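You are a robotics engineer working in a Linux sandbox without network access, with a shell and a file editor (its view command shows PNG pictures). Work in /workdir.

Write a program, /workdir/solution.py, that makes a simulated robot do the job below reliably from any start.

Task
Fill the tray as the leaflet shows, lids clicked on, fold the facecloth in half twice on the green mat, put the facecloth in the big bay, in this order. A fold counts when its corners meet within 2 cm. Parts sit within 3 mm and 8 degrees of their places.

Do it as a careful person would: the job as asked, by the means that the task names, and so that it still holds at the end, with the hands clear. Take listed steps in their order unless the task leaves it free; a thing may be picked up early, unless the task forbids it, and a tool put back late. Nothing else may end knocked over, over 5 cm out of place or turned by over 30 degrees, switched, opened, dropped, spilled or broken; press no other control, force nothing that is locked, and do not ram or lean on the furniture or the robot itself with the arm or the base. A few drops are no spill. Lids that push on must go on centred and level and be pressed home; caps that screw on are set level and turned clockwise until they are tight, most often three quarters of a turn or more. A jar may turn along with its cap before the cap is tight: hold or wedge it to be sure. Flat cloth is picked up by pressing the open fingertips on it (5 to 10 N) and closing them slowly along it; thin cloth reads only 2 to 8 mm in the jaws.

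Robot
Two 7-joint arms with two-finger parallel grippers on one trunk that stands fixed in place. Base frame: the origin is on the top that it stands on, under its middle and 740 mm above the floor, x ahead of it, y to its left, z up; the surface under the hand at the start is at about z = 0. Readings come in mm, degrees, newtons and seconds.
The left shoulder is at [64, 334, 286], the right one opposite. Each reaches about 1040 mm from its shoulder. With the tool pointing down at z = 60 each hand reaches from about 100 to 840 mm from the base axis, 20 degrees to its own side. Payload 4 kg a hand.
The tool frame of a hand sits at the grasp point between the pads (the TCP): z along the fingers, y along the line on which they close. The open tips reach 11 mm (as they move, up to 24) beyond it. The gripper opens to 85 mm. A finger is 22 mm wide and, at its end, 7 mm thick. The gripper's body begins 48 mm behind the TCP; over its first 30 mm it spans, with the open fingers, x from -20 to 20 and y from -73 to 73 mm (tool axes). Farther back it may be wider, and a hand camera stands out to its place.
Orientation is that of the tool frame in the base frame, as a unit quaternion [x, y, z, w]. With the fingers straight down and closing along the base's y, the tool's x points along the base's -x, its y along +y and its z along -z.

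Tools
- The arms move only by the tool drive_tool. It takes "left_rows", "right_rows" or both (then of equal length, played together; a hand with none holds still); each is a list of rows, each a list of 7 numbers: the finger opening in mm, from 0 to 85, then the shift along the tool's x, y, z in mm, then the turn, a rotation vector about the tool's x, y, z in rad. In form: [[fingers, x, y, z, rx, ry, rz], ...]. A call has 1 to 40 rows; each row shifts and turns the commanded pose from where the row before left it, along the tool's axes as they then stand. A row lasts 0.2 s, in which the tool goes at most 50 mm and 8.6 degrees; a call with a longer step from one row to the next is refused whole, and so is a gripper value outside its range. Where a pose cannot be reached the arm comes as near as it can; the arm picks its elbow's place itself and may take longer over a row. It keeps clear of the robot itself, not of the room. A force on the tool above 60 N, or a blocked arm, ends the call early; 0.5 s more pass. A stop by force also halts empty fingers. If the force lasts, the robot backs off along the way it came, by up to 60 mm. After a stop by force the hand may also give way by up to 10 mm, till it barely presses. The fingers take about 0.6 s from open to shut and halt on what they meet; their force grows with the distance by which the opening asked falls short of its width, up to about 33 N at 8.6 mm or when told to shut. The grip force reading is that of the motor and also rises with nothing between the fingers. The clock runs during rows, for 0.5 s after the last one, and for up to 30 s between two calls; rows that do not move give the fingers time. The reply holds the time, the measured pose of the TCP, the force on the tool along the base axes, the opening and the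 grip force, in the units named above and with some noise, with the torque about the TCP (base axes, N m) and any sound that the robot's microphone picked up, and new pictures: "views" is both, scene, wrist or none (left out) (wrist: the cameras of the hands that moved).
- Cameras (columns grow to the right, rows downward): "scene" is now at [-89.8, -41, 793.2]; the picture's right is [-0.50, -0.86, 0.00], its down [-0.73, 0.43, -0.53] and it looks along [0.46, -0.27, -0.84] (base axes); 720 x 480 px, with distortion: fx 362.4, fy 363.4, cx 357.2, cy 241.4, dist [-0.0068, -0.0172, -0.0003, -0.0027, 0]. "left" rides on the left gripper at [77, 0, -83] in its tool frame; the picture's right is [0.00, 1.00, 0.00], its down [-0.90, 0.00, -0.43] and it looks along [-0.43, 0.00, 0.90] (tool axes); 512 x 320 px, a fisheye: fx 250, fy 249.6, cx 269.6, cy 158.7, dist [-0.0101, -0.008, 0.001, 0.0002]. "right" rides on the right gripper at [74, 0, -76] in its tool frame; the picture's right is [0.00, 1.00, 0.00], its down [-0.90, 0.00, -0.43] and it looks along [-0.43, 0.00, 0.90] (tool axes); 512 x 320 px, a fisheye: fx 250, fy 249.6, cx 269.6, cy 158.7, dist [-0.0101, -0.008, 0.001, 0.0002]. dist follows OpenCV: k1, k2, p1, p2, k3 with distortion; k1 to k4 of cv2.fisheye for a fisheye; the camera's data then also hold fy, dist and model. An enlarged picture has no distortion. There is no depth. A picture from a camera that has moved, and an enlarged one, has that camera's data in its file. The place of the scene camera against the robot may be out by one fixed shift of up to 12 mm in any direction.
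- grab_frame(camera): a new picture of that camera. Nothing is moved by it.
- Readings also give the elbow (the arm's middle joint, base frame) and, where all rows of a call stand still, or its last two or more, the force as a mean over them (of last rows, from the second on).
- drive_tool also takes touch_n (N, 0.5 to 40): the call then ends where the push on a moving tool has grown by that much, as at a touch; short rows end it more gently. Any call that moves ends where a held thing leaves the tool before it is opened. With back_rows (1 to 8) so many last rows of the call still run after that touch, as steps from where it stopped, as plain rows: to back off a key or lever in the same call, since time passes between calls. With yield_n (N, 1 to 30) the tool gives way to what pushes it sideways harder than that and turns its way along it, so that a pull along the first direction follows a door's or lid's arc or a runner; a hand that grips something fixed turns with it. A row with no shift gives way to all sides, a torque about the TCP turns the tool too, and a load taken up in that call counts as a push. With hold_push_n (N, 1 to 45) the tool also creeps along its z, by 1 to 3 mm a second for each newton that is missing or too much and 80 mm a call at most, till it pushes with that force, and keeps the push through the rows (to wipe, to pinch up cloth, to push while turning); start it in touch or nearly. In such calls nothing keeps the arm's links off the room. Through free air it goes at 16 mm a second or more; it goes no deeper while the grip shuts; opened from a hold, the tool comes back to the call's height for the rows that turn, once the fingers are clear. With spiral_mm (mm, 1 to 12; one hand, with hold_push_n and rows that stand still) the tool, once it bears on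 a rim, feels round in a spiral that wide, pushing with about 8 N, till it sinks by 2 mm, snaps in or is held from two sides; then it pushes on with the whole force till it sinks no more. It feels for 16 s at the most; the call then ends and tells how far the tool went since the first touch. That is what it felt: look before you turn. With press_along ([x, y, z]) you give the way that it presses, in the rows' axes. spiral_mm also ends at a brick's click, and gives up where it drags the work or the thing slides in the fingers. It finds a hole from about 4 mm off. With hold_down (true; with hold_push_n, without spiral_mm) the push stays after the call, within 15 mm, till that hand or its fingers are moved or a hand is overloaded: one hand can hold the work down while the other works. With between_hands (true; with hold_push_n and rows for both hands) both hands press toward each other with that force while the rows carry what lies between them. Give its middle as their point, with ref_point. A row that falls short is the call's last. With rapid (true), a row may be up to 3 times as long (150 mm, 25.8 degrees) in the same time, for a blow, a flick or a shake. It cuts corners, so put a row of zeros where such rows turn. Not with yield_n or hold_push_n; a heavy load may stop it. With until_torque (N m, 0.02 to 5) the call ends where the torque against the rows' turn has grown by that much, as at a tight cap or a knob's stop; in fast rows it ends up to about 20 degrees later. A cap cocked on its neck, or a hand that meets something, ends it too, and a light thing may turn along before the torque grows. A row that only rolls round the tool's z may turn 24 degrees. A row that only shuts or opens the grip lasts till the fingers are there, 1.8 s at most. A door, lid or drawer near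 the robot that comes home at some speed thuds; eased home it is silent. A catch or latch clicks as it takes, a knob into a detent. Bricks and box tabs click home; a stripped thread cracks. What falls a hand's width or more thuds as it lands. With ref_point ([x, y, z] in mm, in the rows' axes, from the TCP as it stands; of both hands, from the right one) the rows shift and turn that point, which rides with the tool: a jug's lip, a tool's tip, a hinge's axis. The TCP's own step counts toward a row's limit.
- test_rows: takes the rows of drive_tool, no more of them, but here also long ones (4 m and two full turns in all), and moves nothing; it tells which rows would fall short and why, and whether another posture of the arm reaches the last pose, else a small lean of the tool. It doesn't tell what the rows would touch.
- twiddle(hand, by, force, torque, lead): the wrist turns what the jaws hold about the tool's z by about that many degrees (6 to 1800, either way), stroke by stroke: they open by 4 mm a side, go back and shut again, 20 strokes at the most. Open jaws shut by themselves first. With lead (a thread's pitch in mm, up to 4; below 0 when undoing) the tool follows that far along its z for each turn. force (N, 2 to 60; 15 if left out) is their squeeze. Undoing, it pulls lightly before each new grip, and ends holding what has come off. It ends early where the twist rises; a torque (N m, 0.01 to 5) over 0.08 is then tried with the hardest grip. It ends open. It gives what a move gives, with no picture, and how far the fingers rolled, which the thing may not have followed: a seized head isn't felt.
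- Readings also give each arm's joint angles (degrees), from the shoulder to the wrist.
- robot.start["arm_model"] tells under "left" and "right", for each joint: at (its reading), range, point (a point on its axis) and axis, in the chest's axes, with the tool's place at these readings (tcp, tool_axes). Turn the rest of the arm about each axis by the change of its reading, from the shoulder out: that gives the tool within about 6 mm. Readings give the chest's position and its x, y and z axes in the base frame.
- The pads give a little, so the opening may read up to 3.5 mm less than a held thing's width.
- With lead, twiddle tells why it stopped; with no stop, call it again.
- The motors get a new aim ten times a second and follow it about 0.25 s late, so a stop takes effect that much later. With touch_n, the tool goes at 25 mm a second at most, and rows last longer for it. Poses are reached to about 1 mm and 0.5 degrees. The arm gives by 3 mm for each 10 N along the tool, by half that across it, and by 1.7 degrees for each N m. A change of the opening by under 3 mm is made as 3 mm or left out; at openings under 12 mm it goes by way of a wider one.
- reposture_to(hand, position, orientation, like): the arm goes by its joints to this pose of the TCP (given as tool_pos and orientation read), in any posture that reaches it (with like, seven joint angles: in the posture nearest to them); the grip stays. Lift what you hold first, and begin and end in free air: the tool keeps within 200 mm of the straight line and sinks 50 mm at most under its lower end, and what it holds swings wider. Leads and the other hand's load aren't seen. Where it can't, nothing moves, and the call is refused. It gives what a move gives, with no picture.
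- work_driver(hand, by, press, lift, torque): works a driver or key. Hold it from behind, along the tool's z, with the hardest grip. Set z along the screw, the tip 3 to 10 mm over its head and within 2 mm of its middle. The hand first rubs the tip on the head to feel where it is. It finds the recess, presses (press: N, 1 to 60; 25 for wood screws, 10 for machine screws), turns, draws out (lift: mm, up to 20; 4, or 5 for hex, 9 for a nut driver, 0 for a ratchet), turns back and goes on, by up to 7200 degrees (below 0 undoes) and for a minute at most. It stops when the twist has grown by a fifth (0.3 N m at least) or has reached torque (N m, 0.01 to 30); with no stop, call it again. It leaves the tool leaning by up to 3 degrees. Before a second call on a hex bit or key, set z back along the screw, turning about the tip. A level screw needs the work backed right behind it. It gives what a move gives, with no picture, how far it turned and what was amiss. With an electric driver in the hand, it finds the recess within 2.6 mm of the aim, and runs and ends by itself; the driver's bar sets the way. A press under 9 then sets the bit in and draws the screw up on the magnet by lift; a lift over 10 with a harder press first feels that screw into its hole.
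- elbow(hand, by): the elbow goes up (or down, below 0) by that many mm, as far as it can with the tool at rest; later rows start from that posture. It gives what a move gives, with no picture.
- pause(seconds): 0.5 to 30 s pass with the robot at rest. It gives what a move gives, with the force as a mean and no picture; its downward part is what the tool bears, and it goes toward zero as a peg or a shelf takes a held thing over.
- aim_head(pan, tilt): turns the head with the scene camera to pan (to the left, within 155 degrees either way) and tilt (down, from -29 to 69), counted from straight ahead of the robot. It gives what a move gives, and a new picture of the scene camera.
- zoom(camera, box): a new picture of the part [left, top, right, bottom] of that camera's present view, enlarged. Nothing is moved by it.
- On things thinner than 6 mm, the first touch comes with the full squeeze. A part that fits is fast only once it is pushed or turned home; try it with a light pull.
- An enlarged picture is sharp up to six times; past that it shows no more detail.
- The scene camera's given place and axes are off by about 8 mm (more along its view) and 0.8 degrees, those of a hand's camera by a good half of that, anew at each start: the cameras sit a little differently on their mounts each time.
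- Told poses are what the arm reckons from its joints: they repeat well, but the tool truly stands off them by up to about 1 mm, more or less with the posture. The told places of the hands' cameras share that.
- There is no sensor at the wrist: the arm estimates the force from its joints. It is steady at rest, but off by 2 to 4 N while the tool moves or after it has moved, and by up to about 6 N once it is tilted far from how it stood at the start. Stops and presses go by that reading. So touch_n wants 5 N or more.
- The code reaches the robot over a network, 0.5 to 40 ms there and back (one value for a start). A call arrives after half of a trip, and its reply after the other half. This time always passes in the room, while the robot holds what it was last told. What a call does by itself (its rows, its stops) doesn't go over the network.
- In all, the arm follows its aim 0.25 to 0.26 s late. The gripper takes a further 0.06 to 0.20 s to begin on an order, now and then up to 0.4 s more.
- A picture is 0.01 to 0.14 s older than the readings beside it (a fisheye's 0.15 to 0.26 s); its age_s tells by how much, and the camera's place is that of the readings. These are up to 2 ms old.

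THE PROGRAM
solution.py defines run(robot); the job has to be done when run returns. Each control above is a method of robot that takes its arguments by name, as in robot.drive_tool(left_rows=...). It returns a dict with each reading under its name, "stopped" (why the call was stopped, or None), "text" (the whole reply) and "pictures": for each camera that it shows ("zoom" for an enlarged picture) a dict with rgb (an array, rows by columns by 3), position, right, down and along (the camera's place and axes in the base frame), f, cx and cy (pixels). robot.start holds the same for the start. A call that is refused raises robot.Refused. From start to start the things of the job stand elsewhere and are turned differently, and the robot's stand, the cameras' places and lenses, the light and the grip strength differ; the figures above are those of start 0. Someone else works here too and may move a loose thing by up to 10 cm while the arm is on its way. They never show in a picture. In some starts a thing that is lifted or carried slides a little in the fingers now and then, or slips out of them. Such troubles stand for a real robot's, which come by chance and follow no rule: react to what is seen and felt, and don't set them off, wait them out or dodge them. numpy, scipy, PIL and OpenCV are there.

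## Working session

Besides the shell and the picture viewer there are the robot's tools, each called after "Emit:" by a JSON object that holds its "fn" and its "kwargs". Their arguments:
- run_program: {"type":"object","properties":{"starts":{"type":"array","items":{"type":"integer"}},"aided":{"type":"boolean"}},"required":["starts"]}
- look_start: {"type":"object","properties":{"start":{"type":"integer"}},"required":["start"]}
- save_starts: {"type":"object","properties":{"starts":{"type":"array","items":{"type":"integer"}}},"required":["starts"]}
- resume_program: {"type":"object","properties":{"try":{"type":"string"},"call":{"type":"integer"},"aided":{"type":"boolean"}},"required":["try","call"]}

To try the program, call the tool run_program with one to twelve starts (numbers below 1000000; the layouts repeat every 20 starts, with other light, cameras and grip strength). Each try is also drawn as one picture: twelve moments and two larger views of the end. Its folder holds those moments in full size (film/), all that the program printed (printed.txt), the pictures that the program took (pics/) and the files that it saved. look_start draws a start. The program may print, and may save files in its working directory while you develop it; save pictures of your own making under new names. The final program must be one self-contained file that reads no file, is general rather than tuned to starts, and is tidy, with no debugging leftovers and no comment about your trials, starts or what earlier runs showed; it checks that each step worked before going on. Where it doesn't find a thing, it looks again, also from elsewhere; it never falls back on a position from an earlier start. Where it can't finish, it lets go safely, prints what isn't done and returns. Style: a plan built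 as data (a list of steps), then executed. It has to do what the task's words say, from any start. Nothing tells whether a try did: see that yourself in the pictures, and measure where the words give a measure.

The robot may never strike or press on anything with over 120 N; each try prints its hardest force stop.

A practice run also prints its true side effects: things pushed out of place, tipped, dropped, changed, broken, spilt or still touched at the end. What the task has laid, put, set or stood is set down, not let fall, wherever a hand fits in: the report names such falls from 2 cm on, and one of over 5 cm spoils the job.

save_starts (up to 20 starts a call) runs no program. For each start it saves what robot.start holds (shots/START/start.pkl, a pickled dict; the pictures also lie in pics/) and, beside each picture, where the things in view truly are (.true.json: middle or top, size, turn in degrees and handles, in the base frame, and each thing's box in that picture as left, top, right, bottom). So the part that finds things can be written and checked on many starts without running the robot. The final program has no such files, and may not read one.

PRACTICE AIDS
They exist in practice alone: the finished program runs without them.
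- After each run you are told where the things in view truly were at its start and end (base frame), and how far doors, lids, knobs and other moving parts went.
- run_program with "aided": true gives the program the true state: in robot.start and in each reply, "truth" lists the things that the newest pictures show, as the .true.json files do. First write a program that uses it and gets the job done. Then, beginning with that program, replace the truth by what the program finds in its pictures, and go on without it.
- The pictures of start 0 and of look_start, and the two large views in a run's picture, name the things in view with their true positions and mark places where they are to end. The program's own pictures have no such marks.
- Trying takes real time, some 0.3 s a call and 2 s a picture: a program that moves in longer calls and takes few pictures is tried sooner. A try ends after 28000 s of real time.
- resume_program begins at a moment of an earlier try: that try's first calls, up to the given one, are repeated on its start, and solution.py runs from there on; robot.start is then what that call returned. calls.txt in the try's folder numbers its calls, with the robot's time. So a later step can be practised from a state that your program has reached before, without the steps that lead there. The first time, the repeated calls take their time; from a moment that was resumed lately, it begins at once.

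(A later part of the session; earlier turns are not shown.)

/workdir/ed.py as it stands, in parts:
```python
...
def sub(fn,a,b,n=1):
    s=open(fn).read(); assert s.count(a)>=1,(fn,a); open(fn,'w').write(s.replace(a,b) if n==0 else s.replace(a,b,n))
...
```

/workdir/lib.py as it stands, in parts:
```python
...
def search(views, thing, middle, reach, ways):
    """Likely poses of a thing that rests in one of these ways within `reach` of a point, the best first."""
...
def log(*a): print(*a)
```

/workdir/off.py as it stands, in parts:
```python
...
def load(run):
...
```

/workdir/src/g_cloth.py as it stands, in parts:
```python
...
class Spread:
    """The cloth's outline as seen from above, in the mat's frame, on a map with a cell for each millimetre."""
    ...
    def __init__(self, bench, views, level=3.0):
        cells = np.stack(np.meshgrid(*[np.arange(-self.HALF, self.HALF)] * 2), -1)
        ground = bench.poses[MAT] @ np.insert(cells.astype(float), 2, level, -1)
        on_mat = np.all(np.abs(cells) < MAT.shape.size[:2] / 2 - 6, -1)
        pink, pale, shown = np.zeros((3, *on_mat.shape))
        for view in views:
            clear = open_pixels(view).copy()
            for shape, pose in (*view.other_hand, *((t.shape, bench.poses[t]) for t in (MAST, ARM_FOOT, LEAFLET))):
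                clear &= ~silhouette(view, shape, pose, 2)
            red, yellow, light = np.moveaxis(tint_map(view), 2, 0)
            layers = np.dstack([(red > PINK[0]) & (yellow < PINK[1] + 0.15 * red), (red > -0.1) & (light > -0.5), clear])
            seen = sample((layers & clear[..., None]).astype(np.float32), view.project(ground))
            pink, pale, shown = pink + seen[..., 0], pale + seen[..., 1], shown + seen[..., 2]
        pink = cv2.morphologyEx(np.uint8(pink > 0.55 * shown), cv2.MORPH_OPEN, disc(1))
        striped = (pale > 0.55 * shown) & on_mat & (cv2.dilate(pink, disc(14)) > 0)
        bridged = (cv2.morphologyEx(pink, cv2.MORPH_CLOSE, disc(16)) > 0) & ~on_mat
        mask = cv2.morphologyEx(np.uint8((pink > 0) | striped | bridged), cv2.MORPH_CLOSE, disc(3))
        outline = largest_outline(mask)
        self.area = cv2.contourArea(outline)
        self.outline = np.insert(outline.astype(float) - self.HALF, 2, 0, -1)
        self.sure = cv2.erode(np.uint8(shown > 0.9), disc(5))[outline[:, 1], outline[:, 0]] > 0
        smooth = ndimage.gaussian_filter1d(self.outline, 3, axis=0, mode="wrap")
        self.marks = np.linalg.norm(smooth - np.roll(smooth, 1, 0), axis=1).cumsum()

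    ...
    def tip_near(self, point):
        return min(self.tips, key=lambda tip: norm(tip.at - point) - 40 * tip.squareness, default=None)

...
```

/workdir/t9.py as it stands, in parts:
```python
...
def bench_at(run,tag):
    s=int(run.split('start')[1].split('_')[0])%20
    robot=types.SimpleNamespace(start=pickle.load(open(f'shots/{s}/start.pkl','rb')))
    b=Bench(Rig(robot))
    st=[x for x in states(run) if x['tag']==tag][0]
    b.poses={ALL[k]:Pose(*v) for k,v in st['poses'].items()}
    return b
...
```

View /workdir/v/m.png

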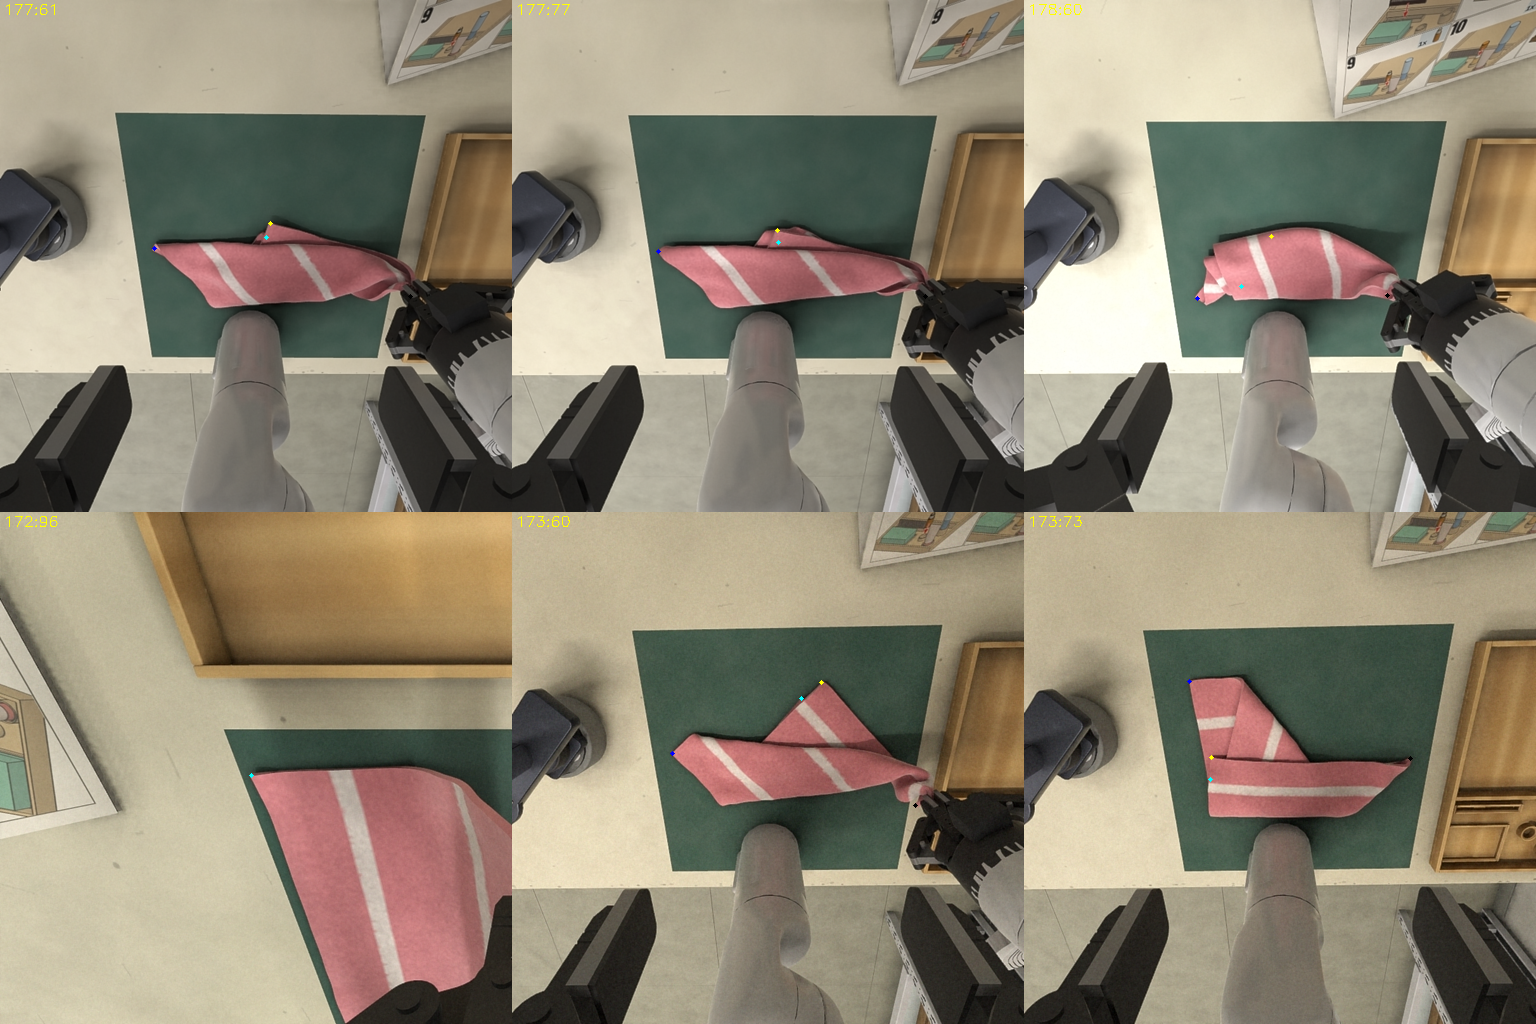

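```bash
cd /workdir; cp -r src src_bak_035; python3 - <<'EOF'
from ed import *
sub('g_cloth.py','MAT.shape.size[:2] / 2 - 6, -1)','MAT.shape.size[:2] / 2 - 13, -1)')
EOF
cat ed.py | head -30; cat t9.py; cat off.py
cat > fj.py <<'EOF'
"""components of the corner measurement against the truth"""
from t9 import *
import re,pickle
def T(l):
    m=re.search(r'T(\[\[.*?\]\])',l); return np.array(eval(m[1]),float) if m else None
N=lambda l:int(re.search(r' n(\d+)',l)[1])
out=[]
for f in sorted(sum((glob.glob(f'runs/{r}*/log.txt') for r in sys.argv[1:]),[])):
    L=[l for l in open(f).read().split('\n') if not l.startswith('   lines')]; run=f.split('/')[1]; vs=None
    for i,l in enumerate(L):
        if not l.startswith('  gap ') or T(l) is None: continue
        if vs is None: vs={v.n:v for v in load(run)}; b=bench_at(run,'stage')
        nx=next(q for q in L[i+1:] if not q.startswith(('  gap','  tuck','  #','  STOP')))
        kind='stow' if nx.startswith('STOWED') else 'sq' if nx.split()[1]=='12' else l.split()[1][0].upper() if nx.split()[1]=='6' else None
        if not kind: continue
        j=max(k for k in range(i) if L[k].startswith('  led') and len(re.findall(r'\b[lr](\d):(\d+)',L[k]))==2 and int(re.findall(r'\b[lr](\d):(\d+)',L[k])[0][1])<50); g=re.findall(r'\b[lr](\d):(\d+)',L[j])
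        tl,tr=int(g[0][0]),int(g[1][0]); bl=(2*tl-tr)%4; br=(2*tr-tl)%4
        c=T(l)[[bl,tl,tr,br]]
        c0=T(L[j])[[bl,tl,tr,br]]
        ends=None
        if L[j+1].startswith('  corner left') and L[j+2].startswith('  corner right'):
            ends=[Spread(b,[vs[N(L[j+1+s])]],5).tip_near(c0[3*s]*[1,1,0]) for s in (0,1)]; ends=[e and e.at for e in ends] if kind=='L' else None
        out.append(dict(run=run,n=N(l),kind=kind,c=c,c0=c0,ends=ends,fold=j,first=not any(q.startswith('  pinch') or q.startswith('  stroke') for q in L[j:i]),meas=float(nx.split()[1 if kind=='stow' else 2])))
pickle.dump(out,open('gaps.pkl','wb')); print(len(out),[sum(o['kind']==k for o in out) for k in ('L','R','sq','stow')])
for o in out:
    if o['ends'] and o['first'] and all(e is not None for e in o['ends']): print(o['run'],o['n'],(o['ends'][0]-o['c'][0])[:2].round(),(o['ends'][1]-o['c'][3])[:2].round(),end=' | ')
EOF
time python3 fj.py 032 033 034 035
```

```text
import re
def sub(fn,a,b,n=1):
    s=open(fn).read(); assert s.count(a)>=1,(fn,a); open(fn,'w').write(s.replace(a,b) if n==0 else s.replace(a,b,n))
def subdef(fn,name,new):
    s=open(fn).read(); m=re.search(r'^(def|class) '+name+r'\b.*?(?=\n\n\n|\Z)',s,re.S|re.M); assert m,name
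    open(fn,'w').write(s[:m.start()]+new.strip('\n')+('\n' if m.end()==len(s) else '')+s[m.end():])
from off import *
from truth import things
import pickle
def states(run):
    out=[]
    with open(f'runs/{run}/state.pkl','rb') as f:
        while True:
            try: out.append(pickle.load(f))
            except EOFError: return out
ALL={t.name:t for t in vars(lib).values() if isinstance(t,Thing)}
def bench_at(run,tag):
    s=int(run.split('start')[1].split('_')[0])%20
    robot=types.SimpleNamespace(start=pickle.load(open(f'shots/{s}/start.pkl','rb')))
    b=Bench(Rig(robot))
    st=[x for x in states(run) if x['tag']==tag][0]
    b.poses={ALL[k]:Pose(*v) for k,v in st['poses'].items()}
    return b
if __name__=='__main__':
    b=bench_at('012_start6','soap bar'); h=b.rig.right
    for k,p in b.poses.items(): print(k.name,p.at,p.yaw,p.tilt)
    seat=SEATS[2]; g=LID.grips[0]
    for pitch in (0,-8,8,-16,16):
        for fl in (0,1):
            gr=g.pose(pitch,fl)
            print(pitch,fl,plan_putting(b,h,seat,g,gr.inverse)[0],plan_putting(b,h,Stopover(LID),g,gr.inverse)[0],plan_taking(b,h,LID,g,gr)[0], [(k.name,round(gap_between(gripper_shape(69),b.poses[LID]@gr,k.shape,p),1)) for k,p in b.poses.items() if gap_between(gripper_shape(69),b.poses[LID]@gr,k.shape,p)<10])
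import pickle,glob,json,sys,types,time
from lib import *
import lib
from mont import mont
np.set_printoptions(precision=2,suppress=True,linewidth=200)
def load(run):
    run=run if run.startswith('/') or run.startswith('runs') else 'runs/'+run
    files=sorted(glob.glob(run+'/pics/*_zoom.png'),key=lambda f:int(f.split('/')[-1].split('_')[0])); recs=[]
    with open(run+'/views.pkl','rb') as f:
        while True:
            try: recs.append(pickle.load(f))
            except EOFError: break
    files=files[-len(recs):] if len(files)>len(recs) else files
    TT={}; out=[]; mounts={'left':np.zeros(6),'right':np.zeros(6)}
    for r,fn in zip(recs,files):
        if r['side']=='scene': continue
        v=View.__new__(View); v.__dict__.update(r); v.file=fn
        v.rgb=cv2.imread(fn)[:,:,::-1].copy(); v.tool=Pose(*r['tool']); mounts[r['side']][:]=r['mount']; v.mount=mounts[r['side']]
        v.memo={}; o=r.get('other'); v.other_hand=[(gripper_shape(round(o[2])),Pose(*o[:2])),(wrist_shape(o[3]),Pose(*o[:2]))] if o else []
        if 'table_tint' not in r: v.table_tint=TT.setdefault(r['side'],usual_tint(cv2.imread(run+f'/pics/000_{r["side"]}.png')[:,:,::-1]))
        out.append(v)
    return out
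def tpose(v,name,z=None):
    for t in v.truth:
        if t['name']==name:
            c=t.get('centre',t.get('top')); return standing(c[0],c[1],t.get('foot_top_z',[0])[0],t['yaw'])
def draw(v,items,scale=1,sp=0.7):
    im=cv2.resize(v.rgb[:,:,::-1],None,fx=scale,fy=scale,interpolation=cv2.INTER_CUBIC).copy()
    for shape,pose in items:
        p,_=shape.outline(pose.inverse@v.eye,sp)
        for x,y in (v.project(pose@p)+.5)*scale-.5:
            if 0<=x<im.shape[1]-1 and 0<=y<im.shape[0]-1: im[int(round(y)),int(round(x))]=(255,0,255)
    return im
def uv(u,v,z=0): return np.array([(u+v)*.70711,(v-u)*.70711,z])
def touv(p): p=np.asarray(p,float); return np.stack([(p[...,0]-p[...,1])*.70711,(p[...,0]+p[...,1])*.70711,p[...,2]],-1)
import os
try: os.remove('/workdir/v/m.png')
except OSError: pass
275 [96, 95, 62, 22]
032_start132 418 [-7.  4.] [1. 2.] | 032_start133 489 [-8.  0.] [2. 2.] | 032_start135 432 [-4. -4.] [ 1. -0.] | 032_start135 589 [-9. -1.] [2. 0.] | 032_start135 707 [-3. -2.] [ 1. -1.] | 032_start136 357 [-4.  0.] [1. 0.] | 032_start137 623 [-2. -1.] [ 9. 31.] | 032_start138 404 [ 0. -2.] [-1.  1.] | 032_start139 406 [ 1. -2.] [1. 3.] | 032_start139 604 [-1. -1.] [2. 2.] | 032_start140 382 [-9.  4.] [1. 0.] | 032_start140 552 [2. 2.] [1. 2.] | 032_start141 329 [-4. -1.] [-0.  1.] | 032_start141 526 [2. 1.] [-1.  0.] | 032_start141 639 [-5.  0.] [-1.  1.] | 032_start142 707 [1. 0.] [1. 0.] | 032_start143 523 [-7.  2.] [-1.  1.] | 033_start144 140 [1. 1.] [-0.  2.] | 033_start144 150 [ 0. -7.] [-1.  0.] | 033_start144 158 [ 1. 14.] [-1. 23.] | 033_start144 168 [10. 15.] [ 8. 11.] | 033_start145 139 [-3.  1.] [-16.   0.] | 033_start145 149 [2. 8.] [-15. -10.] | 033_start145 157 [ 1. 27.] [-16.  12.] | 033_start145 167 [10. 42.] [-3. -5.] | 033_start146 107 [8.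 1.] [-0.  4.] | 033_start146 117 [15.  2.] [ 4. -4.] | 033_start146 125 [15. 25.] [ 6. 18.] | 033_start146 135 [28. 37.] [20.  6.] | 033_start148 106 [-4.  3.] [-19.  -1.] | 033_start148 116 [-1.  1.] [-17.  -9.] | 033_start148 124 [-1. 22.] [-17.  12.] | 033_start148 134 [10. 28.] [-4. -2.] | 033_start149 107 [ 1. -2.] [-23.   0.] | 033_start149 117 [ 9. -3.] [-17.  -4.] | 033_start149 125 [ 9. 18.] [-17.  18.] | 033_start149 135 [24. 27.] [-1.  6.] | 033_start150 156 [2. 3.] [3. 0.] | 033_start150 166 [-14. -56.] [-10. -63.] | 033_start150 174 [-13. -37.] [-10. -43.] | 033_start150 184 [-14. -99.] [   8. -101.] | 033_start151 107 [-4. -1.] [-0.  2.] | 033_start151 117 [-4. -2.] [-3. -5.] | 033_start151 125 [-3. 18.] [-4. 17.] | 033_start151 135 [ 4. 24.] [7. 2.] | 033_start152 109 [-8.  2.] [-2.  2.] | 033_start152 119 [-12.  -3.] [-6. -7.] | 033_start152 127 [-10.  19.] [-6. 16.] | 033_start152 137 [-5. 23.] [-1.  1.] | 033_start153 107 [-4.  0.] [-20.   0.] | 033_start153 117 [-1. -2.] [-18.  -1.] | 033_start153 125 [-1. 18.] [-19.  20.] | 033_start153 135 [ 9. 26.] [-8.  9.] | 033_start154 107 [-4. -1.] [-18.   1.] | 033_start154 117 [ 1. -1.] [-13.  -3.] | 033_start154 125 [ 2. 20.] [-15.  17.] | 033_start154 135 [15. 32.] [1. 5.] | 033_start155 107 [-4.  3.] [1. 4.] | 033_start155 117 [-2.  0.] [ 3. -0.] | 033_start155 125 [-2. 22.] [ 4. 21.] | 033_start155 135 [ 9. 34.] [18. -5.] | 034_start157 115 [-3.  3.] [2. 1.] | 034_start158 117 [-4. -3.] [0. 2.] | 034_start161 115 [-7. -2.] [1. 0.] | 034_start162 116 [-4. -2.] [3. 1.] | 034_start163 116 [-6. -1.] [0. 3.] | 034_start168 114 [-1.  4.] [1. 2.] | 034_start169 115 [-11.   6.] [1. 0.] | 034_start171 116 [-1.  4.] [0. 3.] | 035_start172 172 [-4.  5.] [1. 0.] | 035_start173 147 [-2. -1.] [ 4. -1.] | 035_start174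 111 [-7. -0.] [-0. -1.] | 035_start175 111 [-13.   1.] [2. 1.] | 035_start175 115 [-13.   1.] [2. 1.] | 035_start175 212 [-5. -1.] [2. 2.] | 035_start176 111 [-10.  -2.] [1. 2.] | 035_start177 166 [-6.  5.] [1. 1.] | 035_start179 111 [-6.  1.] [1. 3.] | 035_start180 111 [-5. -4.] [1. 1.] | 035_start180 224 [-20.  -7.] [2. 1.] | 035_start180 228 [-20.  -7.] [2. 1.] | 035_start181 112 [-11.   4.] [2. 0.] | 035_start181 245 [-3.  2.] [ 0. -1.] | 035_start183 111 [-4. -3.] [2. 1.] | 035_start183 222 [-4. -4.] [1. 1.] | Traceback (most recent call last):
  File "<stdin>", line 2, in <module>
  File "/workdir/ed.py", line 3, in sub
    s=open(fn).read(); assert s.count(a)>=1,(fn,a); open(fn,'w').write(s.replace(a,b) if n==0 else s.replace(a,b,n))
      ~~~~^^^^
FileNotFoundError: [Errno 2] No such file or directory: 'g_cloth.py'

real	1m43.280s
user	1m42.150s
sys	0m3.221s
```

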